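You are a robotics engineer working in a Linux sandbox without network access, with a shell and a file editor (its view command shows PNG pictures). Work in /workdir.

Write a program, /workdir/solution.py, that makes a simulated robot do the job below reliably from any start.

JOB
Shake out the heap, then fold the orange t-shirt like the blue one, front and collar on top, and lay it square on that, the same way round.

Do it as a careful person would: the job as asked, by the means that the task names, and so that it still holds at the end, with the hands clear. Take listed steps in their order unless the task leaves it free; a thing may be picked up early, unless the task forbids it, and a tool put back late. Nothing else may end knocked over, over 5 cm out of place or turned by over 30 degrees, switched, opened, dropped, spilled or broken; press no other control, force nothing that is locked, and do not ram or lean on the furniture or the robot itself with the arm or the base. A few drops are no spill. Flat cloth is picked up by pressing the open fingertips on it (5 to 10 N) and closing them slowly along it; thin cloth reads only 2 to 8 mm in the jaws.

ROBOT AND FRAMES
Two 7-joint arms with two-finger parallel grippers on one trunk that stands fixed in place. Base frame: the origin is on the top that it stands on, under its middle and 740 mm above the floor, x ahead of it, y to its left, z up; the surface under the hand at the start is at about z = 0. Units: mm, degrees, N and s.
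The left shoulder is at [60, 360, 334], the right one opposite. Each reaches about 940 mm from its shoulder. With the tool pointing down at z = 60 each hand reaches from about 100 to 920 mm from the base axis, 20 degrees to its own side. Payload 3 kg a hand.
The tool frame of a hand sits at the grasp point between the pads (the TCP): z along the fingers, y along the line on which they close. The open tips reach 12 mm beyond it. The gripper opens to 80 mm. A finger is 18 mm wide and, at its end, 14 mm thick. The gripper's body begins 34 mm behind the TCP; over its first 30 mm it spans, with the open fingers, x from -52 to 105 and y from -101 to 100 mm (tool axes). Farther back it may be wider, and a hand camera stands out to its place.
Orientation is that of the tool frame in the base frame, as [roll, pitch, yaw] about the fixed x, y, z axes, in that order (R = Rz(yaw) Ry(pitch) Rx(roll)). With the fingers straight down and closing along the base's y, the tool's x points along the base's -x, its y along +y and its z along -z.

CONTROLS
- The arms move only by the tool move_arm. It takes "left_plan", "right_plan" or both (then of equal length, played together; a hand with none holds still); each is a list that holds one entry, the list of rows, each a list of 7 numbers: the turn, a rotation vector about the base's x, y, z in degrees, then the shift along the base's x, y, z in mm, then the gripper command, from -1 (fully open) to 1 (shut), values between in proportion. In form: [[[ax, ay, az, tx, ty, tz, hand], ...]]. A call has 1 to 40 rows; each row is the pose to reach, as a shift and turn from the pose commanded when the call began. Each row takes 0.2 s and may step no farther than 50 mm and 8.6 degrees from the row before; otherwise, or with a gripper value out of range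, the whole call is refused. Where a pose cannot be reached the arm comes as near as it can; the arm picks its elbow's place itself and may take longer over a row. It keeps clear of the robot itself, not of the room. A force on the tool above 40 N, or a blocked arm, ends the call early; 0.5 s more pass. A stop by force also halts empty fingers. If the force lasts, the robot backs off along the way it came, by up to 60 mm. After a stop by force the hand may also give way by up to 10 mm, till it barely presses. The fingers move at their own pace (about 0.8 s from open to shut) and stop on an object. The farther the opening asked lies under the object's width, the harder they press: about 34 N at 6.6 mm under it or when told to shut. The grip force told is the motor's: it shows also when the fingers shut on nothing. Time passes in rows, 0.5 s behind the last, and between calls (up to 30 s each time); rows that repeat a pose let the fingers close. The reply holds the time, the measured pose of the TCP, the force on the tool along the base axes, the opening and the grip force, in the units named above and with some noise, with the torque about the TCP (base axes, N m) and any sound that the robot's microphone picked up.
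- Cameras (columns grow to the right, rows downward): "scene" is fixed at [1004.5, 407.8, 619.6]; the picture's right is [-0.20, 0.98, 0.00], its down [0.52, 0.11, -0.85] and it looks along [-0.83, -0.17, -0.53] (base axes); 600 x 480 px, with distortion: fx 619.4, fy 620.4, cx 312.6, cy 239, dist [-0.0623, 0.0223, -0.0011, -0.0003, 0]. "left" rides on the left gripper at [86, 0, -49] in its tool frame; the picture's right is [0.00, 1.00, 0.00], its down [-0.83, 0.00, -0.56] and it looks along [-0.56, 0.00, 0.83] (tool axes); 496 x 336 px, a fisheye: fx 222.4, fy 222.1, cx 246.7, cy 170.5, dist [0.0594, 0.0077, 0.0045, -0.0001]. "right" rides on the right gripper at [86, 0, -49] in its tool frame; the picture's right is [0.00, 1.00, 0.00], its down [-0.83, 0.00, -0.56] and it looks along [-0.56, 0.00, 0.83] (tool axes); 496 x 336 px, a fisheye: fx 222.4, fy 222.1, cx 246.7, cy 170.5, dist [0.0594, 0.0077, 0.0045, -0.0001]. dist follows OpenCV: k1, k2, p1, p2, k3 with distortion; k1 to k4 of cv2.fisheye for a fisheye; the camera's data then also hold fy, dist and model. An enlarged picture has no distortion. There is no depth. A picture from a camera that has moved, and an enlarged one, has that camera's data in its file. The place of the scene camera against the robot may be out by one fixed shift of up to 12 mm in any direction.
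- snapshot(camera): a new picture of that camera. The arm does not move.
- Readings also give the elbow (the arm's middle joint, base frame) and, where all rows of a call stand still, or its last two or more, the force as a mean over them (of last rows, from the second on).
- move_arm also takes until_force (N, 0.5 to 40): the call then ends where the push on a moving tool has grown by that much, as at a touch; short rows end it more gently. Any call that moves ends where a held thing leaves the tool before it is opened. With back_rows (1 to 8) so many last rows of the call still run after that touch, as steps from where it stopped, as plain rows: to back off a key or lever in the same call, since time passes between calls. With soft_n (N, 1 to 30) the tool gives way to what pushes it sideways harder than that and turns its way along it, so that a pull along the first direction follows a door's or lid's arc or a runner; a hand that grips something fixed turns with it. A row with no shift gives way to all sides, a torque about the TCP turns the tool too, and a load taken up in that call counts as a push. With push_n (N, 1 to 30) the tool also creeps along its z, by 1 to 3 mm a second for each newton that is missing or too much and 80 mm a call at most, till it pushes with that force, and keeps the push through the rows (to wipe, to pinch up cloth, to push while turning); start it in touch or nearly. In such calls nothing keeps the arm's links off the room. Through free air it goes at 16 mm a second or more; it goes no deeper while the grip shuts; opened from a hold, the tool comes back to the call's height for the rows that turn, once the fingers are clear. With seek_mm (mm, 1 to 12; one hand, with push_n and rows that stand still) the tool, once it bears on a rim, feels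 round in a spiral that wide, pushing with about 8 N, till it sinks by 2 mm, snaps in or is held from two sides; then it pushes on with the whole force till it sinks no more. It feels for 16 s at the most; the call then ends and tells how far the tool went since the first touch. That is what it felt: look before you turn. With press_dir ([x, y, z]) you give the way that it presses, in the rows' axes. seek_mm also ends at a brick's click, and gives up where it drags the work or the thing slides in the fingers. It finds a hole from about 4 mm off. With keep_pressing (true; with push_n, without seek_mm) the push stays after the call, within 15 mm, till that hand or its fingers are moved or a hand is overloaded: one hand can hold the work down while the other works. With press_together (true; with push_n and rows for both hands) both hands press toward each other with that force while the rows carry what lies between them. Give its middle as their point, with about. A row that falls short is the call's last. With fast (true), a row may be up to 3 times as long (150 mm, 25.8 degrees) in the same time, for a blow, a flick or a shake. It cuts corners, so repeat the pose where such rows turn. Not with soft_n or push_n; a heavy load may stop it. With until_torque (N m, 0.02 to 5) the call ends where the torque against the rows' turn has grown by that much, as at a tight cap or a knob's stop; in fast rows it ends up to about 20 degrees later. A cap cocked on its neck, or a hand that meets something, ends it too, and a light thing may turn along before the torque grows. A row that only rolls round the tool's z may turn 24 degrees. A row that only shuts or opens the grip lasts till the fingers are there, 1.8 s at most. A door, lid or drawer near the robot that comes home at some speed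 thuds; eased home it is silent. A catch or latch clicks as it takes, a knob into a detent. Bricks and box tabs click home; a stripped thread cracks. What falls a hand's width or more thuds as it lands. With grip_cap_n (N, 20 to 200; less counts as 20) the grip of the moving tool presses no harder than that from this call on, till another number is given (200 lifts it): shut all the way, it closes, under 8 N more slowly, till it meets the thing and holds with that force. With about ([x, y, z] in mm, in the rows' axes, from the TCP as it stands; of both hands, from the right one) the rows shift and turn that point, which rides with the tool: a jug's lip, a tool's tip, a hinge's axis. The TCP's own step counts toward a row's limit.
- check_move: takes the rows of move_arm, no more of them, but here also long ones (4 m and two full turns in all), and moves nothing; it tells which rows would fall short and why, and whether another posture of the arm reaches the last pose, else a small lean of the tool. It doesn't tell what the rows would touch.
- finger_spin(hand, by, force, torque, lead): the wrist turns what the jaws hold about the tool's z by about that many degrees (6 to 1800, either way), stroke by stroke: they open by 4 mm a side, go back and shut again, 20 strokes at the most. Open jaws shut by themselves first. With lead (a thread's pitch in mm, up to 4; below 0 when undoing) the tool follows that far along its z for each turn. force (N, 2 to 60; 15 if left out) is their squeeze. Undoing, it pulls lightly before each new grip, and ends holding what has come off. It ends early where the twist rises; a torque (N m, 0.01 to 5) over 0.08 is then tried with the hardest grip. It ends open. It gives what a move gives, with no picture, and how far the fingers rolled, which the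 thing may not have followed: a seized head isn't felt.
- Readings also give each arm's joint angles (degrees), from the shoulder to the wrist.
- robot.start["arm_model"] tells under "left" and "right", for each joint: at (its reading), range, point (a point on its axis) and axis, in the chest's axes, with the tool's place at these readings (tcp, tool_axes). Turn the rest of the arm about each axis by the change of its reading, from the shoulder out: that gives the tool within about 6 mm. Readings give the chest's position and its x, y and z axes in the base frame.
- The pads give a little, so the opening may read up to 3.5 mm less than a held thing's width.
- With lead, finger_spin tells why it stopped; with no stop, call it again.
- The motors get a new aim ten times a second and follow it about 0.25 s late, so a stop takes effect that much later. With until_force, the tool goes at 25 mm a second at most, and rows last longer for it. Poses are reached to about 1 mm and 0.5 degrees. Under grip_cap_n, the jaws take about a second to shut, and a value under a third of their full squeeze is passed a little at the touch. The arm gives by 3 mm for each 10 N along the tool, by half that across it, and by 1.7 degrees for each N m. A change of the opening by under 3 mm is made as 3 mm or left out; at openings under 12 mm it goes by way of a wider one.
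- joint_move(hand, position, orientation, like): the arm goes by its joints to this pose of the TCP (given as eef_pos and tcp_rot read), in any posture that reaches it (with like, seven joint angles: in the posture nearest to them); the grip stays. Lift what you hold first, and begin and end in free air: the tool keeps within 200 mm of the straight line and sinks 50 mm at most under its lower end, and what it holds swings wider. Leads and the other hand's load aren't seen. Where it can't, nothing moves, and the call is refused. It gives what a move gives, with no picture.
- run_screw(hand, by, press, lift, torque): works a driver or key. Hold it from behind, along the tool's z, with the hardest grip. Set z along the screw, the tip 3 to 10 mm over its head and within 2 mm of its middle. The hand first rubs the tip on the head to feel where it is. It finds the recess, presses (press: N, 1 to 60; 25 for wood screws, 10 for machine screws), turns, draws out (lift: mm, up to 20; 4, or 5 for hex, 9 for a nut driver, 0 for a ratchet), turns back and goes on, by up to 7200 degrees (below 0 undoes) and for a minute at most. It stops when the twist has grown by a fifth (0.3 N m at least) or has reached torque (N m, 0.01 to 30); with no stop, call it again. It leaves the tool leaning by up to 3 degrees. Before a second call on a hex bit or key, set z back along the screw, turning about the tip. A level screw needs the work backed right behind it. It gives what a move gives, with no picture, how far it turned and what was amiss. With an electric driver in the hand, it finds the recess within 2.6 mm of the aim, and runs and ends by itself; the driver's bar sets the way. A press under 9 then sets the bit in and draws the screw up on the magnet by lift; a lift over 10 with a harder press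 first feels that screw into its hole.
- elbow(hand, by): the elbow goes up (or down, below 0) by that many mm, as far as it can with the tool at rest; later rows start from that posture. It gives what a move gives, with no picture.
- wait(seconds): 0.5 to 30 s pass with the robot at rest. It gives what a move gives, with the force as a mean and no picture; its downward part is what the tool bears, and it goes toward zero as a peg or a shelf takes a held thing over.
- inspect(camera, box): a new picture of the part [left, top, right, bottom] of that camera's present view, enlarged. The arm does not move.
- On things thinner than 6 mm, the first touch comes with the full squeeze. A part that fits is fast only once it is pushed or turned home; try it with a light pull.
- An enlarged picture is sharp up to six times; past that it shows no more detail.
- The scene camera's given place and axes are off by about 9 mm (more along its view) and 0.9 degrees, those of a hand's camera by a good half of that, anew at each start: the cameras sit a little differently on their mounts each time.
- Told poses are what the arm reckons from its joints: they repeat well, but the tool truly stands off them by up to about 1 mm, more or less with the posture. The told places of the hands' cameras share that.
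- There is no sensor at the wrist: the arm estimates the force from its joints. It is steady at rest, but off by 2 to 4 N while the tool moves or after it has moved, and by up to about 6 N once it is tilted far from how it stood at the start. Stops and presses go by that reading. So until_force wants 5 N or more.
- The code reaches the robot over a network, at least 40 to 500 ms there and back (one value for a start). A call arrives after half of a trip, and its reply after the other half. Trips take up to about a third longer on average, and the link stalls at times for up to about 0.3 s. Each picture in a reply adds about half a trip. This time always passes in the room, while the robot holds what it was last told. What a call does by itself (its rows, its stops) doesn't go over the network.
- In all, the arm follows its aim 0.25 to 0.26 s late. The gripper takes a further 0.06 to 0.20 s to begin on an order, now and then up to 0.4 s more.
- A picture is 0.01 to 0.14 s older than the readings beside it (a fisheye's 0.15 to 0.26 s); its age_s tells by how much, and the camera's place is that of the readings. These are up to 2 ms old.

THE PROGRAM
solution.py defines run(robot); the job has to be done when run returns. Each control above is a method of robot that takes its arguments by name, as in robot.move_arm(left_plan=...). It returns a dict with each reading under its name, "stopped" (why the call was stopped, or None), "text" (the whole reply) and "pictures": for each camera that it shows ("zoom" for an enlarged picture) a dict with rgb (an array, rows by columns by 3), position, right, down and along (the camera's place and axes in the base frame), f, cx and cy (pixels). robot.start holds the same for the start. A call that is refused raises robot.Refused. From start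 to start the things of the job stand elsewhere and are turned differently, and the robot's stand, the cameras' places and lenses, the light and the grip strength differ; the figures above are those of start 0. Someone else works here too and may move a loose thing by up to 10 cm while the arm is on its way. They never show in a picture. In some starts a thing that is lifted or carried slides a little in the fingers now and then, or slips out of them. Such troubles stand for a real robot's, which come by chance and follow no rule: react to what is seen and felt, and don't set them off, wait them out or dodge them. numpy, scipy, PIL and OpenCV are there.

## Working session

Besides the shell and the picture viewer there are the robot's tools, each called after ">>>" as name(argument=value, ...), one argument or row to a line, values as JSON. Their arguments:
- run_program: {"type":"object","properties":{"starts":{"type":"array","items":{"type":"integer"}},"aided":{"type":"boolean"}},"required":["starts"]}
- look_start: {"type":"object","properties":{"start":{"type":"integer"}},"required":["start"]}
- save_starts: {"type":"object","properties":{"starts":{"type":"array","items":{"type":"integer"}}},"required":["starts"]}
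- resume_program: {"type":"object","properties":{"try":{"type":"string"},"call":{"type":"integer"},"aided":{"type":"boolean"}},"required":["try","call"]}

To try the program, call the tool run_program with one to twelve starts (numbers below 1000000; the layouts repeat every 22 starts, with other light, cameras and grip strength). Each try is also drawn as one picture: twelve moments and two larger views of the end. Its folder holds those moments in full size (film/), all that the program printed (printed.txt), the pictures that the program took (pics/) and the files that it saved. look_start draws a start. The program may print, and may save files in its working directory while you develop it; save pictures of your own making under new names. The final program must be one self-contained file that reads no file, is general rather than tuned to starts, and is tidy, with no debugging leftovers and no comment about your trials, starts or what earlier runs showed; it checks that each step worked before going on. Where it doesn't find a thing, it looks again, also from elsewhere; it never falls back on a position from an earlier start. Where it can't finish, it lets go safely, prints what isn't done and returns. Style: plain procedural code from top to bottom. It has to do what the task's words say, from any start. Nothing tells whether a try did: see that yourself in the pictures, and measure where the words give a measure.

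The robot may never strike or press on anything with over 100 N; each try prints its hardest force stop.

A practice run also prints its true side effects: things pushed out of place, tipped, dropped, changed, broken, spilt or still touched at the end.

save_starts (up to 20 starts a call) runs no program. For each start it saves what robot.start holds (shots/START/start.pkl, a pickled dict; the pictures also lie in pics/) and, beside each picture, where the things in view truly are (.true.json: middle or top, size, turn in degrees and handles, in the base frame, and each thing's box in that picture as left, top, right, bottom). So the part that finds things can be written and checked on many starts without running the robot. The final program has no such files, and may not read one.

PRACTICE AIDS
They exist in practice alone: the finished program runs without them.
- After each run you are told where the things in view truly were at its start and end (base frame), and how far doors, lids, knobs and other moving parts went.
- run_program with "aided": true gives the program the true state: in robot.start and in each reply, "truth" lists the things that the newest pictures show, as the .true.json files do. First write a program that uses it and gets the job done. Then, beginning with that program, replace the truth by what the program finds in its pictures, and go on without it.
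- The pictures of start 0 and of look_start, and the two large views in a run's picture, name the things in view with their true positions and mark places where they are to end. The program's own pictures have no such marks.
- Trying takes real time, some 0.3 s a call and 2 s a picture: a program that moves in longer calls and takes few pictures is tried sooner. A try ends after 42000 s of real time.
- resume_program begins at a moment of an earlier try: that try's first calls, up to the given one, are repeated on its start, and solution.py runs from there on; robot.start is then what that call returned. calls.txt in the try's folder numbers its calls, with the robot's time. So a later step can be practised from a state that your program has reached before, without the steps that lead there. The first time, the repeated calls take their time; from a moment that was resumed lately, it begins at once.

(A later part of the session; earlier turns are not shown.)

```bash
cd /workdir; cat dev/parts/3_sight.py dev/parts/4_cloth.py
```

```text
# ---------------------------------------------------------------- seeing

def camera_axes(picture):
    return np.array([picture["right"], picture["down"], picture["along"]], float).T


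def corrected(picture):
    """The picture with its camera's place and axes put right."""
    error, axes = scene["camera_error"][HANDS.index(picture["hand"])], camera_axes(picture)
    right, down, along = (axes @ Rotation.from_rotvec(error[3:], degrees=True).as_matrix()).T
    return {**picture, "position": picture["position"] + axes @ error[:3], "right": right, "down": down, "along": along}


def from_above(picture, z, grid=GRID):
    """The logarithm of a hand camera's colours at the grid's places; nan where it does not see them."""
    x, y, depth = np.moveaxis((in_space(grid, z) - picture["position"]) @ camera_axes(picture), -1, 0)
    angle = np.arctan2(np.hypot(x, y), depth)
    spread = angle * np.polyval([*picture["dist"][3::-1], 1], angle**2) / (np.hypot(x, y) + 1e-9)
    u, v = picture["cx"] + picture["f"] * x * spread, picture["cy"] + picture["fy"] * y * spread
    rgb = cv2.GaussianBlur(picture["rgb"].astype("f4"), (0, 0), 0.6)
    colours = np.log(cv2.remap(rgb, u.astype("f4"), v.astype("f4"), cv2.INTER_LINEAR) + 4)
    above_fingers = v < picture["cy"] + 60
    colours[~(above_fingers & (v > 1) & (u > 1) & (u < rgb.shape[1] - 2) & (angle < 1.02))] = np.nan
    return colours


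def warmth(colours):
    return colours[..., 0] - colours[..., 2]


def redness(colours):
    return colours[..., 0] - 1.5 * colours[..., 1] + 0.5 * colours[..., 2]


def disc(mm):
    return cv2.getStructuringElement(cv2.MORPH_ELLIPSE, (2 * round(mm / CELL) + 1,) * 2)


def grown(mask, mm):
    return cv2.dilate(mask.astype("u1"), disc(mm)) > 0


def cleaned(mask, mm):
    return cv2.morphologyEx(mask.astype("u1"), cv2.MORPH_OPEN, disc(mm)) > 0


def value_at(image, p):
    cell = (np.asarray(p) - GRID[0, 0]) / CELL
    return image[np.clip(np.rint(cell.real).astype(int), 0, GRID.shape[0] - 1),
                 np.clip(np.rint(cell.imag).astype(int), 0, GRID.shape[1] - 1)]


def area(mask):
    return mask.sum() * CELL**2


def blobs(mask):
    """The mask's separate parts with their holes filled, the largest first."""
    contours = cv2.findContours(mask.astype("u1"), cv2.RETR_EXTERNAL, cv2.CHAIN_APPROX_NONE)[0]
    return [cv2.drawContours(np.zeros(mask.shape, "u1"), [c], 0, 1, -1) > 0
            for c in sorted(contours, key=cv2.contourArea, reverse=True)[:4]]


def even_outline(corners, smooth=1):
    """Points about 6 mm apart along a closed polygon, with their outward normals."""
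    corners = np.r_[corners, corners[0]]
    way = np.r_[0, np.cumsum(abs(np.diff(corners)))]
    points = np.interp(np.linspace(0, way[-1], max(int(way[-1] / 6), 8), endpoint=False), way, corners)
    normals = unit(np.roll(points, -smooth) - np.roll(points, smooth)) / 1j
    return points, normals * np.sign((points.conj() * normals).real.sum())


def outline(mask):
    contour = max(cv2.findContours(mask.astype("u1"), cv2.RETR_EXTERNAL, cv2.CHAIN_APPROX_NONE)[0], key=len)
    points, normals = even_outline(GRID[contour[:, 0, 1], contour[:, 0, 0]], 2)
    return points + normals * CELL / 2, normals


def misfit(edge, model, frame):
    """Distances between seen points (rows) and model points (columns); large where they face apart."""
    facing = (edge[1][:, None] / (model[1] * frame[1])).real
    return abs(edge[0][:, None] - place(frame, model[0])) + 100 * over(0.85 - facing)


def refine(edge, model, frame):
    """Slides and turns the frame till the model lies on the nearest parts of the seen edge."""
    origin, direction = frame
    for reach in (16, 12, 9, 7, 5, 5):
        distances = misfit(edge, model, (origin, direction))
        nearest, weight = distances.argmin(1), np.exp(-(distances.min(1) / reach) ** 2 / 4)
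        points, normals = place((origin, direction), model[0][nearest]), model[1][nearest] * direction
        pivot = np.average(points, weights=weight + 1e-9)
        slopes = np.c_[normals.real, normals.imag, (1j * (points - pivot) / normals).real / 100] * weight[:, None]
        gaps = ((edge[0] - points) / normals).real * weight
        x, y, turn = np.linalg.solve(slopes.T @ slopes + 0.3 * np.eye(3), slopes.T @ gaps)
        origin = pivot + x + 1j * y + (origin - pivot) * np.exp(1j * turn / 100)
        direction = direction * np.exp(1j * turn / 100)
    return origin, direction


def fits(edge, model, directions, count):
    """Frames in which the model lies on much of the seen edge, found by voting."""
    found, middle = [], edge[0].mean()
    for direction in directions:
        i, j = np.nonzero((edge[1][:, None] / (model[1] * direction)).real > 0.96)
        cells = (edge[0][i] - model[0][j] * direction - middle) / 6 + 100 + 100j
        votes = np.histogram2d(cells.real, cells.imag, 200, [[0, 200]] * 2)[0]
        votes = cv2.GaussianBlur(votes, (0, 0), 1)
        x, y = np.unravel_index(votes.argmax(), votes.shape)
        found.append((votes.max(), middle + 6 * (x - 99.5 + 1j * (y - 99.5)), direction))
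    peaks = []
    for _, origin, direction in sorted(found, key=lambda f: -f[0]):
        if all(abs(origin - o) + 200 * abs(direction - d) > 60 for o, d in peaks):
            peaks.append((origin, direction))
    return [refine(edge, model, frame) for frame in peaks[:count]]


def matched(edge, model, frame, tolerance=8):
    """For each model point, how well (0 to 1) the seen edge runs through it."""
    return np.exp(-(over(misfit(edge, model, frame).min(0) - 3) / tolerance) ** 2)


def grain_matches(pictures):
    """Pairs of rays (two picture numbers, two directions in their cameras) that meet the same wood grain."""
    grains = []
    for picture in pictures:
        colours = from_above(picture, 0)
        wood = (warmth(colours) > 0.35) & (redness(colours) < 0.27)
        grey = np.nan_to_num(colours.mean(-1), nan=4)
        grain = cv2.GaussianBlur(grey, (0, 0), 0.5) - cv2.GaussianBlur(grey, (0, 0), 4)
        grain /= np.sqrt(cv2.GaussianBlur(grain**2, (0, 0), 8) + 1e-4)
        wood &= (abs(GRID.real - 380) < 430) & (abs(GRID.imag) < 680)
        grains.append((np.clip(128 + 45 * grain, 0, 255).astype("u1"), ~grown(~wood, 28)))
    pairs = []
    for i, j in zip(*np.triu_indices(len(pictures), 1)):
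        both = (grains[i][1] & grains[j][1]).astype("u1")
        spots = cv2.goodFeaturesToTrack(grains[i][0], 150, 0.01, 12, mask=both, blockSize=15)
        for u, v in [] if spots is None else spots[:, 0].astype(int):
            window, patch = grains[j][0][v - 21:v + 22, u - 21:u + 22], grains[i][0][v - 13:v + 14, u - 13:u + 14]
            score = cv2.matchTemplate(window, patch, cv2.TM_CCOEFF_NORMED)
            a, b = np.unravel_index(score.argmax(), score.shape)
            if score[a, b] < 0.55 or min(a, b) < 1 or max(a, b) > 15:
                continue
            peak = score[a - 1:a + 2, b - 1:b + 2]
            da, db = np.gradient(peak)
            mixed = (da[1, 2] - da[1, 0]) / 2
            bend = [[np.diff(peak[:, 1], 2)[0], mixed], [mixed, np.diff(peak[1], 2)[0]]]
            if np.linalg.eigvalsh(bend).max() < -0.015:
                shift = CELL * flat([a - 8, b - 8] - np.linalg.solve(bend, [da[1, 1], db[1, 1]]))
                rays = [(in_space(p, 0) - pictures[k]["position"]) @ camera_axes(pictures[k])
                        for k, p in ((i, GRID[v, u]), (j, GRID[v, u] + shift))]
                pairs.append([i, j, *rays[0], *rays[1]])
    return np.array(pairs).reshape(-1, 8)


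def calibrate(pictures):
    """Finds how the hand cameras sit on their mounts, so that all pictures agree on the table's grain."""
    def disagreement(error, pairs, scale):
        scene["camera_error"] = error.reshape(2, 6)
        views = [corrected(p) for p in pictures]
        places, axes = np.array([v["position"] for v in views]), np.array([camera_axes(v) for v in views])
        hits = []
        for k, ray in ((pairs[:, 0].astype(int), pairs[:, 2:5]), (pairs[:, 1].astype(int), pairs[:, 5:])):
            ray = np.einsum("nij,nj->ni", axes[k], ray)
            hits.append(places[k, :2] - ray[:, :2] * places[k, 2:] / ray[:, 2:])
        return np.r_[(hits[0] - hits[1]).ravel() / scale, error / np.tile([4, 4, 6, 0.5, 0.5, 0.5], 2)]

    scene["camera_error"] = np.zeros((2, 6))
    for scale in (3, 1):
        pairs = grain_matches([corrected(p) for p in pictures])
        best = least_squares(disagreement, scene["camera_error"].ravel(), loss="cauchy", args=(pairs, scale))
        scene["camera_error"] = best.x.reshape(2, 6)


def median_seen(views):
    """The median over the views that see a place; 0 where none does."""
    views = np.sort(views, 0)
    count = np.isfinite(views).sum(0, keepdims=True)
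    middle = [np.take_along_axis(views, k, 0)[0] for k in (over(count - 1) // 2, count // 2)]
    return np.nan_to_num(np.mean(middle, 0))


def find_pile(pictures):
    """Finds the blue shirt, its height from the pictures' parallax and its collar from outline and seam."""
    model, guess = even_outline(mirrored(FOLDED)), 30
    views = [from_above(p, guess) for p in pictures]
    best = (0.6, None)
    for blob in blobs(cleaned(median_seen([warmth(v) for v in views]) < -0.1, 10)):
        edge = outline(blob)
        for frame in fits(edge, model, heading(np.arange(0, 360, 5)), 1):
            best = max(best, (matched(edge, model, frame).mean(), blob), key=lambda b: b[0])
    if best[1] is None:
        return False
    near = grown(best[1], 25)
    whole = [k for k, v in enumerate(views) if np.isfinite(v[near]).all()
             and 0.85 < area(near & (warmth(v) < -0.1)) / area(best[1]) < 1.2]
    if not whole:
        return False
    slopes, places = [[0, 0, 0.05]], [0.05 * guess]
    for k in whole:
        middle, eye = GRID[near & (warmth(views[k]) < -0.1)].mean(), np.array(pictures[k]["position"])
        lean = (flat(eye) - middle) / (eye[2] - guess)
        slopes += [[1, 0, -lean.real], [0, 1, -lean.imag]]
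        places += [(middle - lean * guess).real, (middle - lean * guess).imag]
    x, y, z = np.linalg.lstsq(slopes, places, rcond=None)[0]
    scene["pile_top"] = z + 13
    colours = median_seen([from_above(pictures[k], z + 8) for k in whole])
    edge = outline(blobs(cleaned(near & (warmth(colours) < -0.1), 10))[0])
    grey = cv2.GaussianBlur(colours.mean(-1), (0, 0), 1)

    def likeness(frame):
        seam = value_at(grey, place(frame, COLLAR - 14)) - value_at(grey, place(frame, COLLAR))
        return matched(edge, model, frame, 4).mean() + 3 * np.median(seam)

    first = fits(edge, model, heading(np.arange(0, 360, 5)), 1)[0]
    scene["pile"] = max((refine(edge, model, (x + 1j * y, first[1] * 1j**k)) for k in range(4)), key=likeness)
    return True


def find_table(pictures):
    """Finds the table's four edges. One that does not show clearly is put just beyond what stands on it."""
    slopes = []
    for colours in (from_above(p, 0) for p in pictures):
        tints = cv2.GaussianBlur(np.dstack([warmth(colours), 2 * redness(colours), colours.mean(-1) / 2]), (0, 0), 1.3)
        slopes.append(np.gradient(tints, CELL, axis=(0, 1)))
    slope = flat(np.moveaxis(median_seen(slopes), 0, -1))
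    strength = length(abs(slope))[..., 0]
    steep = strength > 0.002
    weight = np.minimum(strength[steep] / 0.006, 1) * CELL**2 / 12
    slope, points = slope[steep] / strength[steep][:, None], GRID[steep]
    standing = np.r_[list(SHOULDER.values()), place(scene["pile"], mirrored(FOLDED))]

    def edge_toward(normal):
        nearest = (standing / normal).real.max()
        beyond = (points / normal).real - nearest
        square_on = ((slope / normal).real ** 2).sum(1) ** 2
        lengths = np.bincount((beyond[beyond > 0] / 4).astype(int), (weight * square_on)[beyond > 0], 400)
        lengths = np.convolve(lengths, np.ones(3), "same") - np.convolve(lengths, np.ones(21) / 7, "same")
        return lengths.max(), nearest + (4 * lengths.argmax() + 2 if lengths.max() > 280 else 45)

    def sides(angle):
        return np.array([edge_toward(heading(angle) * 1j**k) for k in range(4)])

    angle = max(np.arange(0, 90, 1.5), key=lambda a: sides(a)[:, 0].sum())
    angle = max(angle + np.arange(-1, 1.1, 0.5), key=lambda a: sides(a)[:, 0].sum())
    scene["table"] = heading(angle) * 1j ** np.arange(4), sides(angle)[:, 1]


def follow_pile(pictures):
    """Keeps the pile's place up to date from as much of its edge as shows."""
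    points, normals = [], []
    for picture in pictures:
        colours = from_above(picture, scene["pile_top"] - 5)
        blue = cleaned((warmth(colours) < -0.1) & (abs(GRID - scene["pile"][0]) < 260), 5)
        blue &= outside(scene["table"], GRID) < 20
        for blob in blobs(blue):
            p, n = outline(blob)
            beside = value_at(colours, p + 9 * n)
            free = (redness(beside) < scene["wood"] + 0.1) & (warmth(beside) > 0.5) & (area(blob) > 1500)
            points, normals = np.r_[points, p[free]], np.r_[normals, n[free]]
    if len(points) > 40:
        edge, model = (points, normals), even_outline(mirrored(FOLDED))
        frames = fits(edge, model, scene["pile"][1] * heading(np.arange(-40, 41, 5)), 1)
        frames.append(refine(edge, model, scene["pile"]))
        shares = [matched(edge, model, frame, 4).mean() for frame in frames]
        if max(shares) > 0.45:
            scene["pile"] = frames[int(shares[1] > shares[0] - 0.1)]


def find_shirt(colours):
    """What a view from above shows of the orange shirt, or None."""
    on_table = (outside(scene["table"], GRID) < -3) & (abs(GRID) > 70)
    for h in HANDS:
        on_table &= abs(GRID - SHOULDER[h]) > 105
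    red, warm = (cv2.GaussianBlur(tint(colours), (0, 0), 0.7) for tint in (redness, warmth))
    wood = on_table & (warm > 0.5) & (red < 0.27)
    if area(wood) < 5000:
        return None
    scene["wood"] = np.median(red[wood])
    orange = cleaned(on_table & (red > scene["wood"] + 0.125) & (warm > red + 0.33), 2.5)
    parts = blobs(orange)
    if not parts or area(parts[0]) < 4000:
        return None
    pale = cleaned((warm < 0.55) & (warm > -0.05) & ~grown(warm < -0.2, 8), 4)
    near = grown(parts[0], 40)
    pale &= near & (outside(convex_sides(GRID[orange & near]), GRID) < 0)
    mask = blobs(orange | grown(pale, 4))[0]
    return {"mask": mask, "edge": outline(mask), "print": GRID[pale & mask], "middle": GRID[mask].mean(),
            "whole": np.isfinite(red[grown(mask, 10)]).all()}


def eye(p, z, yaw, tilt=-22):
    """The pose that puts a hand's camera at this place."""
    poses = pose(p, z, yaw, tilt, 80)
    poses[..., :3] -= CAMERA @ tool_axes(poses)
    return poses


def snap(hands):
    now["robot"].wait(seconds=0.5)
    return [{**now["robot"].snapshot(camera=h)["pictures"][h], "hand": h} for h in hands]


def survey(turn=0):
    """Looks over the whole table from six places; gives the middle of the orange shirt, or None."""
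    pictures = []
    for p, z, yaw, tilt in ((400 + 200j, 620, 0, -22), (430 + 400j, 500, -80, -22), (520 + 230j, 520, -165, -30)):
        travel({h: eye(p.real + 1j * SIDE[h] * (p.imag + 2 * turn), z, SIDE[h] * (yaw + turn), tilt) for h in HANDS})
        pictures += snap(HANDS)
    calibrate(pictures)
    pictures = [corrected(p) for p in pictures]
    if not find_pile(pictures):
        return None
    find_table(pictures)
    colours = median_seen([from_above(p, 4) for p in pictures])
    shirt = find_shirt(colours)
    return shirt and shirt["middle"]


def look(p):
    """Looks down on the shirt that is thought to lie at p; looks again till all of it is in view."""
    shirt = None
    for z in (540, 580, 620):
        choices = []
        for h in HANDS:
            poses = eye(p, z, -90 * SIDE[h] + np.arange(-120, 121, 15), -22)
            effort = abs(poses[:, 3] - now[h][3]) + abs(p - SHOULDER[h]) - 30 * np.minimum(room({h: poses}), 25)
            choices.append((effort.min(), h, poses[effort.argmin()]))
        _, h, goal = min(choices, key=lambda c: c[0])
        travel({h: goal})
        picture = corrected(snap([h])[0])
        follow_pile([picture])
        shirt = find_shirt(from_above(picture, height(GRID) + 4))
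        if shirt and shirt["whole"]:
            break
        p = shirt["middle"] if shirt else p
    return shirt


# ---------------------------------------------------------------- handling cloth

def holding(hands, middle, z, angle, span):
    """Poses of shut hands that stand span apart along angle, with their cameras outward."""
    poses = {}
    for h in hands:
        p = middle + SIDE[h] * heading(angle) * span / 2
        tilt = 10 * (len(hands) == 2) * (np.asarray(span) < 200)
        poses[h] = pose(p, np.maximum(z, height(p) + 22), angle - 90 - 90 * SIDE[h], tilt, 0)
    return poses


def descent(grips, inward, opening, levels):
    """Poses above the grips, with the jaws open and the inner finger over its grip."""
    ways = {}
    for h, grip in grips.items():
        p = flat(grip)[..., None] - np.asarray(inward)[..., None] * opening / 2
        top = np.maximum(height(flat(grip)[..., None], 25), height(2 * p - flat(grip)[..., None], 25))
        ways[h] = pose(p, top + levels, grip[..., 3:4], grip[..., 4:5], opening)
    return ways


def pinch_room(grips, inward, opening):
    return room(descent(grips, inward, opening, np.array([130, 60, 15]))).min(-1)


def check_hold(hands):
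    for h in hands:
        if not 0.7 < now["reply"][h + "_opening"] < 22:
            raise RuntimeError(f"the {h} hand holds no cloth")


def pinch(grips, inward, opening, force=7):
    """Presses the open fingertips on the cloth and shuts them, the inner finger standing still."""
    ways = descent(grips, inward, opening, np.array([130, 60, 35, 24]))
    travel({h: way[0] for h, way in ways.items()})
    go({h: way[1] for h, way in ways.items()}, 100)
    go({h: way[2:] for h, way in ways.items()})
    beside_pile = any(-20 < off_pile(flat(grip)) < 50 for grip in grips.values())
    gaps = np.array([opening] * (12 if beside_pile else 4) + [0.7 * opening, max(0.4 * opening, 12), 0, 0])
    go({h: pose(flat(grip) - inward * gaps / 2, *now[h][2:5], gaps) for h, grip in grips.items()},
       push_n=force, press_dir=[0, 0, -1])
    check_hold(grips)


def let_go(hands, toward, opening, stroke=0, climb=0):
    """Opens with one finger standing still, strokes the cloth's edge flat and rises."""
    shifts = toward * (opening * np.array([0.25] + [0.5] * 6) + stroke * np.array([0, 0, 0, 0.5, 1, 1, 1]))
    rises = np.array([0, 0, 0, climb / 2, climb, 50, 95])
    gaps = opening * np.array([0.5] + [1] * 6)
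    keep = [0, 1, 2, 3, 4, 5, 6] if stroke > 20 else [0, 1, 2, 4, 5, 6] if stroke else [0, 1, 2, 5, 6]
    go({h: pose(flat(now[h]) + shifts, now[h][2] + rises, *now[h][3:5], gaps)[keep] for h in hands})


def put_down():
    """After a hitch: lowers what is still held over the table, opens the hands and lifts them clear."""
    def attempt(ways):
        try:
            go(ways)
        except (RuntimeError, now["robot"].Refused) as hitch:
            print("while letting go:", hitch)

    note(now["robot"].wait(seconds=0.5))
    shut = [h for h in HANDS if now[h][5] < 10]
    if any(now["reply"][h + "_opening"] > 0.7 for h in shut):
        middle = np.mean([flat(now[h]) for h in shut])
        inward = unit(300 - middle) * min(over(outside(scene["table"], middle) + 120) * 1.4, 150)
        attempt({h: pose(flat(now[h]) + inward, min(now[h][2], 150), *now[h][3:5], 0) for h in shut})
        scene["shirt"] = middle + inward
    if shut:
        attempt({h: pose(flat(now[h]), *now[h][2:5], np.array([40, 40, 40])) for h in shut})
    for h in HANDS:
        if now[h][2] < 150:
            attempt({h: pose(flat(now[h]), 160, *now[h][3:])})


# ---------------------------------------------------------------- choosing places

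def awkward(h, p):
    """How hard it is for this hand to work at p."""
    near, far = abs(p - SHOULDER[h]), abs(p - SHOULDER[h].conjugate())
    return over(300 - near) + 2 * over(260 - near) + over(near - 700) + over(300 - far) + 2 * over(200 - np.real(p))


def unsound(p):
    """How bad a place is for a pinch: too near the table's edge, or on the pile's."""
    beyond = off_pile(p)
    return 3 * over(outside(scene["table"], p) + 45) + over(np.minimum(2 * (beyond + 25), 55 - beyond))


def pair_cost(left, right):
    askew = over(abs(pair_angle(left - right) - 90) - 30)
    return awkward("left", left) + awkward("right", right) + unsound(left) + unsound(right) + 0.5 * askew


def overhang(frame, points):
    """How far these points of a cloth would lie over the table's edge or against the robot."""
    p = place((frame[0][:, None], frame[1][:, None]), np.asarray(points))
    against = over(100 - abs(p)) + sum(over(130 - abs(p - SHOULDER[h])) for h in HANDS)
    return (over(outside(scene["table"], p) + 15) + against).sum(1)


def candidates(count=30000):
    """Many places on the table, each with a direction and a number between 0 and 1."""
    draw = now["dice"].uniform
    return draw(130, 720, count) + 1j * draw(-560, 560, count), heading(draw(0, 360, count)), draw(0, 1, count)


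def cheapest(cost, margin):
    """The index of the cheapest candidate that leaves the arms room; margin gives that for some indices."""
    for chunk in np.argsort(cost)[:1200].reshape(-1, 60):
        spare = margin(chunk)
        if spare.max() > 6:
            return chunk[np.argmin(cost[chunk] + over(25 - spare) + 1e4 * (spare <= 6))]
    raise RuntimeError("no place to lay the shirt")
```

```bash
cd /workdir; cat dev/parts/5_spread.py dev/parts/6_fold.py; cat dev/hooks.py
```

```text
# ---------------------------------------------------------------- shaking out

def hang_and_lay(grips, inward, span, drop, cost, margin=None):
    """Lifts the shirt by the grips, shakes it and lays it out behind the hands.

    cost rates a lay by the frame of the cloth's free end (pointing away from the hands), the hands'
    angle and the length laid flat; margin may ask for room for what follows.
    """
    hands = list(grips)
    end, away, dice = candidates()
    angle = pair_angle(away * np.where(dice < 0.5, 1j, -1j)) if span else np.full(len(end), 90.0)
    laid = drop * np.minimum(0.55 + 2 * dice % 1 * 0.8, 1)
    free_end = end + away * laid
    ends = holding(hands, end, 0, angle, span)
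    costs = cost((free_end, away), angle, laid) + 20 * over(abs(angle - 90) - 105)
    costs += sum(awkward(h, flat(p)) + over(outside(scene["table"], flat(p)) + 10) for h, p in ends.items())
    costs += 2 * over(outside(scene["table"], free_end) + 60)

    first = np.mean([flat(grip) for grip in grips.values()])
    first_angle = grips[hands[0]][3] + 90 + 90 * SIDE[hands[0]]
    first_span = abs(flat(grips[hands[0]]) - flat(grips[hands[-1]]))
    top = drop + 115
    share = np.r_[0.05, 0.3, 0.55, 0.8, [1] * 14]
    back = np.r_[[-35] * 11, np.linspace(-10, drop - 60, 6), drop]
    z = np.r_[130, np.linspace(270, top, 4), top - 45, top + 45, top - 45, top + 45, top,
              drop + 70, np.linspace(drop - 20, 50, 6), 22]
    on_pile = np.r_[[0] * 10, 1, np.linspace(1, 0.3, 6), 0]
    lift, shake, lay = slice(5), slice(5, 10), slice(10, None)

    def way(k):
        middle = free_end[k, None] - away[k, None] * np.minimum(back, laid[k, None])
        return holding(hands, first + (middle - first) * share, z + height(free_end[k, None]) * on_pile,
                       first_angle + (angle[k, None] - first_angle) * share, first_span + (span - first_span) * share)

    def spare(k):
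        least = room(way(k)).min(-1)
        return np.minimum(least, margin(end[k], angle[k])) if margin else least

    k = cheapest(costs, spare)
    pinch(grips, inward, 40)
    for part, speed in ((lift, 90), (shake, 140), (lay, 48)):
        go({h: p[part] for h, p in way(k).items()}, speed)
        check_hold(hands)
    scene["shirt"] = (end[k] + free_end[k]) / 2
    scene["released"] = np.array([flat(now[h]) for h in hands])
    closing = 1j * heading(now[hands[0]][3])
    let_go(hands, closing * np.sign((closing / -away[k]).real), 32)


def tip_grip(shirt, tip):
    """A place on the cloth just inside this point of its outline."""
    near = GRID[shirt["mask"] & (abs(GRID - tip) < 45)]
    return tip + 16 * unit(near.mean() - tip)


def pair_grips(left, right):
    return holding(HANDS, (left + right) / 2, 0, pair_angle(left - right), abs(left - right))


def lay_in_line(shirt):
    """Hangs the shirt from the tip that lies farthest from where it was last held."""
    points = shirt["edge"][0]
    far = abs(points[:, None] - scene.get("released", np.array([shirt["middle"]]))).min(1)
    far = far - unsound(points) / 3 + now["dice"].uniform(0, 4, len(far))
    while far.max() > -1e3:
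        tip = points[far.argmax()]
        far[abs(points - tip) < 25] = -1e3
        spot, choices = tip_grip(shirt, tip), []
        for h in HANDS:
            angles = 90 + np.arange(-120, 121, 15.0)
            closing = 1j * heading(angles)
            grips = holding([h], spot + 20 * closing, 0, angles, 0)
            spare = np.minimum(pinch_room(grips, closing, 40), 30)
            k = np.argmax(spare - abs(angles - 90) / 30 + 5 * abs((closing / unit(spot - tip)).imag))
            choices.append((spare[k] - abs(spot - SHOULDER[h]) / 100, {h: grips[h][k]}, closing[k]))
        spare, grips, inward = max(choices, key=lambda c: c[0])
        if spare > 0:
            break
    else:
        raise RuntimeError("the shirt is out of reach")

    def cost(frame, angle, laid):
        a, b = frame[0], place(frame, -laid)
        return np.minimum(pair_cost(a, b), pair_cost(b, a)) + 420 - laid + overhang(frame, [60j, -60j, -150 + 90j, -150 - 90j])

    hang_and_lay(grips, inward, 0, 420, cost)


def spread_by(shirt, tips, span=None):
    """Takes two far tips, one in each hand, and lays out what hangs below them. False if they are out of reach."""
    spots = [tip_grip(shirt, tip) for tip in tips]
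    choices = []
    for left, right in (spots, spots[::-1]):
        for inward in (1j * unit(left - right), -1j * unit(left - right)):
            grips = pair_grips(left + 20 * inward, right + 20 * inward)
            choices.append((min(pinch_room(grips, inward, 40), 30) - abs(pair_angle(left - right) - 90) / 20, grips, inward))
    spare, grips, inward = max(choices, key=lambda c: c[0])
    if spare < 0:
        return False

    def cost(frame, angle, laid):
        a, b = place(frame, -35 + 128j), place(frame, -35 - 128j)
        return np.minimum(pair_cost(a, b), pair_cost(b, a)) + 290 - laid + overhang(frame, [143j, -143j, -200 + 150j, -200 - 150j])

    hang_and_lay(grips, inward, span or min(abs(spots[0] - spots[1]) + 12, 395), 290, cost)
    return True


def fold_cost(frame, angle, laid):
    """How well a shirt that lies face down in this frame can have its sleeves folded and be lifted."""
    cost = 2 * pair_cost(place(frame, -38 + 72j), place(frame, -38 - 72j)) + 0.3 * (360 - laid)
    for side in (1j, -1j):
        for p in (place(frame, -100 + 150 * side), place(frame, -100 + 185 * side)):
            cost += unsound(p) + np.minimum(awkward("left", p), awkward("right", p))
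        cost += 0.3 * unsound(place(frame, -100 + 58 * side))
        cost += 0.5 * sum(height(place(frame, t + 80 * side)) for t in (-30, -100, -170))
    return cost + 10 * over(215 - laid) + overhang(frame, [-58 + 151j, -58 - 151j, -132 + 200j, -132 - 200j, 52j, -52j])


def lay_by_hem(corners, toward_neck):
    """Lays the shirt face down by its hem corners, the first of which belongs in the left hand.

    Where they lie the wrong way round for that, it lays them so that the hands can change over.
    False if they are out of reach.
    """
    along = unit(corners[0] - corners[1])
    inward = 1j * along * np.sign((toward_neck / (1j * along)).real)
    spots = corners + 36 * inward + 16 * along * np.array([-1, 1])
    span = np.clip(abs(spots[0] - spots[1]) + 6, 250, 262)

    def swap_cost(frame, angle, laid):
        a, b = place(frame, -laid + span / 2 * 1j), place(frame, -laid - span / 2 * 1j)
        return pair_cost(a, b) + pair_cost(b, a) + 8 * (360 - laid) + overhang(frame, [-58 + 151j, -58 - 151j, 0, -200 + 140j, -200 - 140j])

    def swap_room(end, angle):
        turned = pair_angle(-heading(angle))
        return np.minimum(pinch_room(holding(HANDS, end, 0, turned, span), 0, 40) - 12, 105 - abs(turned - 90))

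    for order, cost, margin in ((1, fold_cost, None), (-1, swap_cost, swap_room)):
        grips = pair_grips(*spots[::order])
        if abs(pair_angle(along * order) - 90) < 118 and pinch_room(grips, inward, 40) > 3:
            hang_and_lay(grips, inward, span, 360, cost, margin)
            return True
    return False


def recognise(shirt):
    """The frame of the flat shirt's pattern that best explains what is seen, and how well its points match."""
    pattern = mirrored(SHIRT)
    model, polygon = even_outline(pattern), np.c_[pattern.real, pattern.imag].astype("f4")

    def score(frame):
        inside = [cv2.pointPolygonTest(polygon, (p.real, p.imag), True) for p in local(frame, shirt["edge"][0])]
        stray = np.clip((-np.array(inside) - 10) / 30, 0, 1).sum()
        print_fits = face_up(shirt) and np.exp(-abs(local(frame, shirt["print"].mean()) - PRINT_SPOT) ** 2 / 25**2)
        return matched(shirt["edge"], model, frame).sum() - stray + 30 * print_fits

    frame = max(fits(shirt["edge"], model, heading(np.arange(0, 360, 4)), 10), key=score)
    return frame, model[0], matched(shirt["edge"], model, frame)


def face_up(shirt):
    return len(shirt["print"]) * CELL**2 > 1500


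def corner_near(shirt, frame, corner, outward, within):
    """The outline's outermost point near this corner of the pattern, or None."""
    points = local(frame, shirt["edge"][0])
    points = points[abs(points - corner) < within]
    return place(frame, points[np.argmax((points / outward).real)]) if len(points) else None


def ready_to_fold(shirt, frame, points, match):
    shoulders = match[(points.real > -56) & (abs(points.imag) < 135)].mean()
    sides = min(match[(abs(points.real + 200) < 22) & (side * points.imag > 0) & (abs(points.imag) < 150)].mean() for side in (1, -1))
    grips = pair_grips(place(frame, -38 + 72j), place(frame, -38 - 72j))
    return (shoulders > 0.7 and sides > 0.25 and not face_up(shirt) and abs(np.angle(frame[1], deg=True)) < 80
            and pinch_room(grips, -frame[1], 28) > 0)


def spread_further(shirt, frame, points, match):
    """Does the most that the shirt's present state allows toward lying flat; gives the kind of step."""
    last = scene.get("step")
    hem = [corner_near(shirt, frame, -300 + 143j * side, -1 + 1j * side, 110) for side in (1, -1)]
    if last and None not in hem and abs(local(frame, hem[0]) - local(frame, hem[1]) - 280j) < 55:
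        lower, shoulders = match[points.real < -300].mean(), match[points.real > -56].mean()
        if (lower > 0.55 or shoulders > 0.6 and last == "hem") and lay_by_hem(np.array(hem[::-1] if face_up(shirt) else hem), frame[1]):
            return "hem"
    sleeves = [corner_near(shirt, frame, -130 + 200j * side, 1j * side, 110) for side in (1, -1)]
    if last and last != "sleeves" and None not in sleeves and match[points.real > -190].mean() > 0.45:
        if spread_by(shirt, sleeves, 375):
            return "sleeves"
    edge = shirt["edge"][0]
    held = edge[np.argmin(abs(edge - scene.get("released", edge)[0]))]
    near = edge[abs(edge - held) < 50]
    far = edge[np.argmax(abs(edge - held) - unsound(edge) / 4)]
    ends = [near[np.argmax(abs(near - far))], far]
    if last == "tip" and abs(ends[0] - ends[1]) > 300 and spread_by(shirt, ends):
        return "ends"
    lay_in_line(shirt)
    return "tip" if last else "heap"


# ---------------------------------------------------------------- folding

def edge_along(shirt, frame, start, direction):
    """How far the cloth reaches from a point of the frame in this direction."""
    steps = np.arange(0, 260.0)
    on_cloth = value_at(shirt["mask"], place(frame, start + direction * steps))
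    return steps[on_cloth.argmin()]


def fold_sleeve(shirt, frame, side):
    """Pinches the sleeve's edge and turns it over onto the back."""
    inward = -1j * side * frame[1]
    edge = edge_along(shirt, frame, -102, 1j * side)
    start = place(frame, -102 + 1j * side * (edge - 26))
    slack = np.hypot(edge - FOLD_LINE, height(start) - height(place(frame, -102 + 1j * side * FOLD_LINE))) - 26
    goal = place(frame, -106 + 1j * side * (FOLD_LINE + 34 - slack))
    sweep = np.linspace(0, np.pi, 7)[1:]
    p = start + (goal - start) * (1 - np.cos(sweep)) / 2
    z = np.interp(sweep, [0, np.pi], [height(start) + 18, height(goal) + 30]) + 60 * np.sin(sweep)
    choices = []
    for h in HANDS:
        for angle in pair_angle(inward * np.array([1j, -1j])):
            grips, way = holding([h], start, 0, angle, 0), holding([h], p, z, angle, 0)
            spare = min(pinch_room(grips, inward, 28), room(way).min(), 30)
            choices.append((spare - abs(angle - 90) / 50 - abs(start - SHOULDER[h]) / 100, grips, way))
    spare, grips, way = max(choices, key=lambda c: c[0])
    if spare < -8:
        raise RuntimeError("a sleeve is out of reach")
    pinch(grips, inward, 28)
    go(way)
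    check_hold(grips)
    let_go(grips, inward, 30, 8, 15)


def fold_sleeves(shirt, frame):
    """Folds both sleeves in and checks the result; gives the new view and frame."""
    points, normals = even_outline(mirrored(SHIRT))
    collar = (points.real > -40) & (abs(points.imag) < FOLD_LINE - 8)
    for attempt in range(3):
        widths = np.array([[edge_along(shirt, frame, t, 1j * side) for t in (-65, -100, -135)] for side in (1, -1)])
        spread = widths.min(1) > 135
        if not spread.any() or attempt == 2:
            break
        for side in np.array([1, -1])[spread]:
            fold_sleeve(shirt, frame, side)
        shirt = look(shirt["middle"])
        if shirt is None:
            raise RuntimeError("the shirt is out of sight")
        frame = refine(shirt["edge"], (points[collar], normals[collar]), frame)
    if abs(widths.mean(1) - FOLD_LINE).max() > 24 or widths.max() > FOLD_LINE + 36:
        raise RuntimeError("the sleeves do not lie folded")
    return shirt, frame


def s_way(frame, base):
    """The hands' way that lays the hanging shirt in this frame: hem first, then the chest back over it."""
    along = np.array([52, 52, -46, -114, -142, -112, -42, 18, 53])
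    z = np.array([410, 370, 300, 215, 170, 185, 165, 110, 40])
    origin, direction = np.asarray(frame[0])[..., None], np.asarray(frame[1])[..., None]
    return holding(HANDS, origin + direction * along, z + base, pair_angle(direction / 1j), 144)


def free_spot():
    """A frame on the bare table where the folded shirt can be laid and be fetched by one hand."""
    spot, direction, _ = candidates()
    carrier = min(HANDS, key=lambda h: abs(scene["pile"][0] - SHOULDER[h]))
    frame = (spot, direction)
    cost = overhang(frame, 1.3 * mirrored(FOLDED)) + 3 * over(190 - off_pile(spot)) + 2 * awkward(carrier, place(frame, -60))
    cost += sum(pair_cost(place(frame, t - 72j), place(frame, t + 72j)) for t in (-140, 110))
    cost += 0.1 * abs(spot - scene["pile"][0]) + 20 * abs(direction - scene["pile"][1])
    k = cheapest(cost, lambda k: room(s_way((spot[k], direction[k]), 0)).min(-1))
    return spot[k], direction[k]


def fold_in_half(shirt, frame):
    """Lifts the shirt by its shoulders and lays it folded on the pile, or beside it if both hands cannot get there."""
    def in_reach():
        return room(s_way(scene["pile"], scene["pile_top"])).min() > 2

    spot = None if in_reach() else free_spot()
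    edge = -60 + np.mean([edge_along(shirt, frame, -60 + s, 1) for s in (72j, -72j)])
    first, first_angle = place(frame, edge - 26), pair_angle(1j * frame[1])
    pinch(holding(HANDS, first, 0, first_angle, 144), -frame[1], 28)
    way = s_way(spot, 0) if spot else s_way(scene["pile"], scene["pile_top"])
    hang, angle = (flat(way["left"][0]) + flat(way["right"][0])) / 2, way["right"][0, 3]
    back = first - frame[1] * np.array([17, 70, 110]) * np.clip((first.real - 250) / 110, 0.3, 1)
    go(holding(HANDS, np.r_[back, (back[-1] + hang) / 2, hang], height(first) + np.array([100, 220, 330, 430, 440]),
               first_angle + (angle - first_angle) * np.array([0, 0, 0.1, 0.55, 1]), 144))
    check_hold(HANDS)
    follow_pile([corrected(p) for p in snap(HANDS)])
    target = spot or scene["pile"]
    scene["shirt"] = target[0]
    go(s_way(target, 0 if spot else scene["pile_top"]))
    check_hold(HANDS)
    let_go(HANDS, target[1], 24, 48)


def folded_frame(shirt):
    """The frame of the shirt if it lies neatly folded, front up, else None."""
    if not face_up(shirt) or not 0.7 < area(shirt["mask"]) / 30000 < 1.4:
        return None
    points = shirt["edge"][0]
    turn = heading(cv2.minAreaRect(np.c_[points.real, points.imag].astype("f4"))[2]) * 1j ** np.arange(4)
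    direction = turn[np.argmax(((shirt["middle"] - shirt["print"].mean()) / turn).real)]
    q = points / direction
    low, high = (np.percentile(q.real, k) + 1j * np.percentile(q.imag, k) for k in (2, 98))
    frame, size = ((low + high) / 2 * direction, direction), high - low
    filled = area(shirt["mask"]) / (size.real * size.imag)
    print_at = local(frame, shirt["print"].mean())
    neat = abs(size.real - 194) < 25 and abs(size.imag - 172) < 25 and filled > 0.85 and abs(print_at.imag) < 22
    return frame if neat else None


def off_target(frame):
    """How far the folded shirt's corners are from where they belong."""
    corners = np.array([95 + 84j, 95 - 84j, -95 + 84j, -95 - 84j])
    miss = local(scene["pile"], place(frame, corners)) - corners
    return max(abs(miss.real).max(), abs(miss.imag).max())


def carry(shirt, frame):
    """Takes the folded shirt by the middle of its fold and lays it on the pile, collar end first."""
    start = place(frame, 42 - edge_along(shirt, frame, 0, -1))
    goal, direction = scene["pile"]
    p = np.r_[start + frame[1] * np.array([16, 76, 76]), goal + direction * np.array([95, 85, 10, -55])]
    z = np.r_[height(start) + np.array([90, 200, 240]), scene["pile_top"] + np.array([225, 164, 99, 27])]
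    choices = []
    for h in HANDS:
        for first in pair_angle(frame[1] * np.array([1j, -1j])):
            for full_turn in (-360, 0, 360):
                turn = np.angle(direction / frame[1], deg=True) + full_turn
                grips = holding([h], start, 0, first, 0)
                way = holding([h], p, z, first + turn * np.array([0, 0, 0, 1, 1, 1, 1]), 0)
                spare = min(pinch_room(grips, frame[1], 44), room(way).min(), 30)
                choices.append((spare - abs(turn) / 50, grips, way))
    spare, grips, way = max(choices, key=lambda c: c[0])
    if spare < -5:
        raise RuntimeError("the pile is out of reach")
    pinch(grips, frame[1], 44, 9)
    go(way)
    check_hold(grips)
    scene["shirt"] = goal
    let_go(grips, -direction, 44)


# ---------------------------------------------------------------- the job

def advance():
    """Looks at the shirt and does the next step. True once it lies folded on the pile."""
    shirt = look(scene["shirt"]) if scene.get("shirt") is not None else None
    if shirt is None:
        scene["shirt"] = survey(now["dice"].uniform(-12, 12) if scene else 0)
        return False
    scene["shirt"] = shirt["middle"]
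    frame = folded_frame(shirt) if scene.get("step") == "folded" else None
    if frame:
        if off_target(frame) < 20:
            return True
        carry(shirt, frame)
        return False
    frame, points, match = recognise(shirt)
    if scene.get("step") == "hem" and ready_to_fold(shirt, frame, points, match):
        scene["step"] = "sleeves in"
        fold_in_half(*fold_sleeves(shirt, frame))
        scene["step"] = "folded"
    else:
        scene["step"] = spread_further(shirt, frame, points, match)
    return False


def run(robot):
    scene.clear()
    now.clear()
    now.update(robot=robot, dice=np.random.default_rng(0))
    note(robot.start)
    done = False
    for _ in range(ROUNDS):
        try:
            done = advance()
        except (RuntimeError, robot.Refused) as hitch:
            print("step broken off:", hitch)
            put_down()
        if done:
            break
    if done:
        print("The orange t-shirt lies folded on the blue one.")
    else:
        print("Not done: the orange t-shirt does not lie neatly folded on the blue one.")


# ======== dev hooks
import os, time, pickle, traceback
_T0 = time.time(); _N = [0]
_DEV = "start" in os.getcwd() or os.environ.get("MOCKDIR")
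LIMIT = float(os.environ.get("LIMIT", 330))
def say(*a):
    with open("log.txt", "a") as f: f.write(" ".join(map(str, a)) + "\n")
print = say
def _c(p): return f"({p.real:.0f},{p.imag:.0f})"
def _f(fr): return _c(fr[0]) + f"@{np.angle(fr[1], deg=True):.0f}"
def _t(): return f"t={now['reply']['time']:.0f}"
def _wrap(name, after=None, before=None):
    f = globals()[name]
    def g(*a, **k):
        if before: before(*a, **k)
        r = f(*a, **k)
        if after: after(r, *a, **k)
        return r
    globals()[name] = g
_V = {}
def _save():
    if "im" in _V: cv2.imwrite(_V["name"], _V["im"][::-1, ::-1, ::-1])
def _px(p): q = (np.asarray(p) - _V["o"]) / 1.5; return np.stack([q.imag, q.real], -1).round().astype("i4")
def _poly(p, c): cv2.polylines(_V["im"], [_px(p)], True, c, 1)
def _after_follow(r, pics): _V["pic"] = pics[0]; say("   pile", _f(scene["pile"])) if len(pics) > 1 or abs(_V.get("pile", 0) - scene["pile"][0]) > 5 else 0; _V["pile"] = scene["pile"][0]
_wrap("follow_pile", _after_follow)
def _after_look(sh, p):
    _N[0] += 1
    c = sh["middle"] if sh else p
    _V["o"] = c - 300 - 300j; g = _V["o"] + 1.5 * (np.arange(400)[:, None] + 1j * np.arange(400))
    _V["im"] = np.clip(np.exp(np.nan_to_num(from_above(_V["pic"], height(g) + 4, g))) * 1.4, 0, 255).astype("u1")
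    _V["name"] = f"v_{_N[0]:02d}.png"
    pickle.dump({"pic": _V["pic"], "scene": dict(scene)}, open(f"s_{_N[0]:02d}.pkl", "wb"))
    if sh:
        for q in _px(sh["edge"][0]): cv2.circle(_V["im"], tuple(map(int, q)), 0, (0, 255, 0))
    for q in _px(even_outline(place(scene["pile"], mirrored(FOLDED)))[0][::2]): cv2.circle(_V["im"], tuple(map(int, q)), 0, (255, 255, 255))
    _save()
    say(f"L{_N[0]} {_t()} real={time.time()-_T0:.0f} call={_V.get('calls')} step={scene.get('step')}", sh and f"mid {_c(sh['middle'])} area {area(sh['mask'])/1000:.0f} print {len(sh['print'])*CELL**2:.0f} whole {sh['whole']}")
_wrap("look", _after_look)
def _after_rec(r, sh):
    fr, P, m = r
    _poly(place(fr, mirrored(SHIRT)), (80, 160, 255)); _save()
    say(f"   fit {_f(fr)} all {m.mean():.2f} hem {m[P.real<-300].mean():.2f} top {m[P.real>-190].mean():.2f} shoulders {m[(P.real>-56)&(abs(P.imag)<135)].mean():.2f}")
_wrap("recognise", _after_rec)
def _before_pinch(grips, inward, opening, force=7):
    if "im" in _V:
        for h, g in grips.items(): cv2.line(_V["im"], *[tuple(map(int, q)) for q in _px([flat(g), flat(g) - inward * opening])], (255, 255, 0) if h == "left" else (0, 255, 255), 2)
        _save()
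def _hands(hs): return " ".join(f"{h[0]}{now[h][:5].round().astype(int).tolist()} op {now['reply'][h+'_opening']}" for h in hs)
_wrap("pinch", lambda r, grips, *a, **k: say("   pinch", _t(), _hands(grips)), _before_pinch)
_wrap("let_go", None, lambda hs, *a, **k: say("   release", _t(), _hands(hs)))
_wrap("put_down", None, lambda: say("   put_down", _t(), _hands(HANDS), [l for l in now["reply"].get("text", "").split("\n") if ":" not in l[:24]]))
_wrap("survey", lambda r, *a: say("survey", _t(), r, "pile" in scene and (_f(scene["pile"]), round(scene["pile_top"]), scene["table"][1].round().tolist(), scene["camera_error"].round(1).tolist())))
_wrap("fold_sleeves", lambda r, *a: say("   widths", [[int(edge_along(*r, t, 1j * s)) for t in (-65, -100, -135)] for s in (1, -1)], _f(r[1])))
def _after_folded(r, sh):
    q = local(r or scene["pile"], sh["edge"][0])
    say("   folded", r and (_f((local(scene["pile"], r[0]), r[1] / scene["pile"][1])), round(off_target(r))), "size", round(np.ptp(q.real)), round(np.ptp(q.imag)))
    if _DEV and not os.environ.get("MOCKDIR"):
        now["robot"].inspect(camera=_V["pic"]["hand"], box=[168, 50, 328, 210])
_wrap("folded_frame", _after_folded)
def _before_adv():
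    if now["reply"]["time"] - now["robot"].start["time"] > LIMIT: raise SystemError("dev time limit")
_wrap("advance", None, _before_adv)
def _after_note(r, reply):
    for h in HANDS:
        if h + "_elbow" in reply and not os.environ.get("MOCKDIR"):
            e = np.linalg.norm(arm_balls(h, now[h])[0][len(HAND_BALLS)] - reply[h + "_elbow"])
            if e > _V.get("e", 90): _V["e"] = e + 30; say("   elbow off", h, round(e), now[h].round().tolist(), reply[h + "_joint angles"])
_wrap("note", _after_note)
_run = run
def run(robot):
    try: _run(robot)
    except Exception: say(traceback.format_exc()[-900:])
    say("end", _t(), f"real={time.time()-_T0:.0f}")
```

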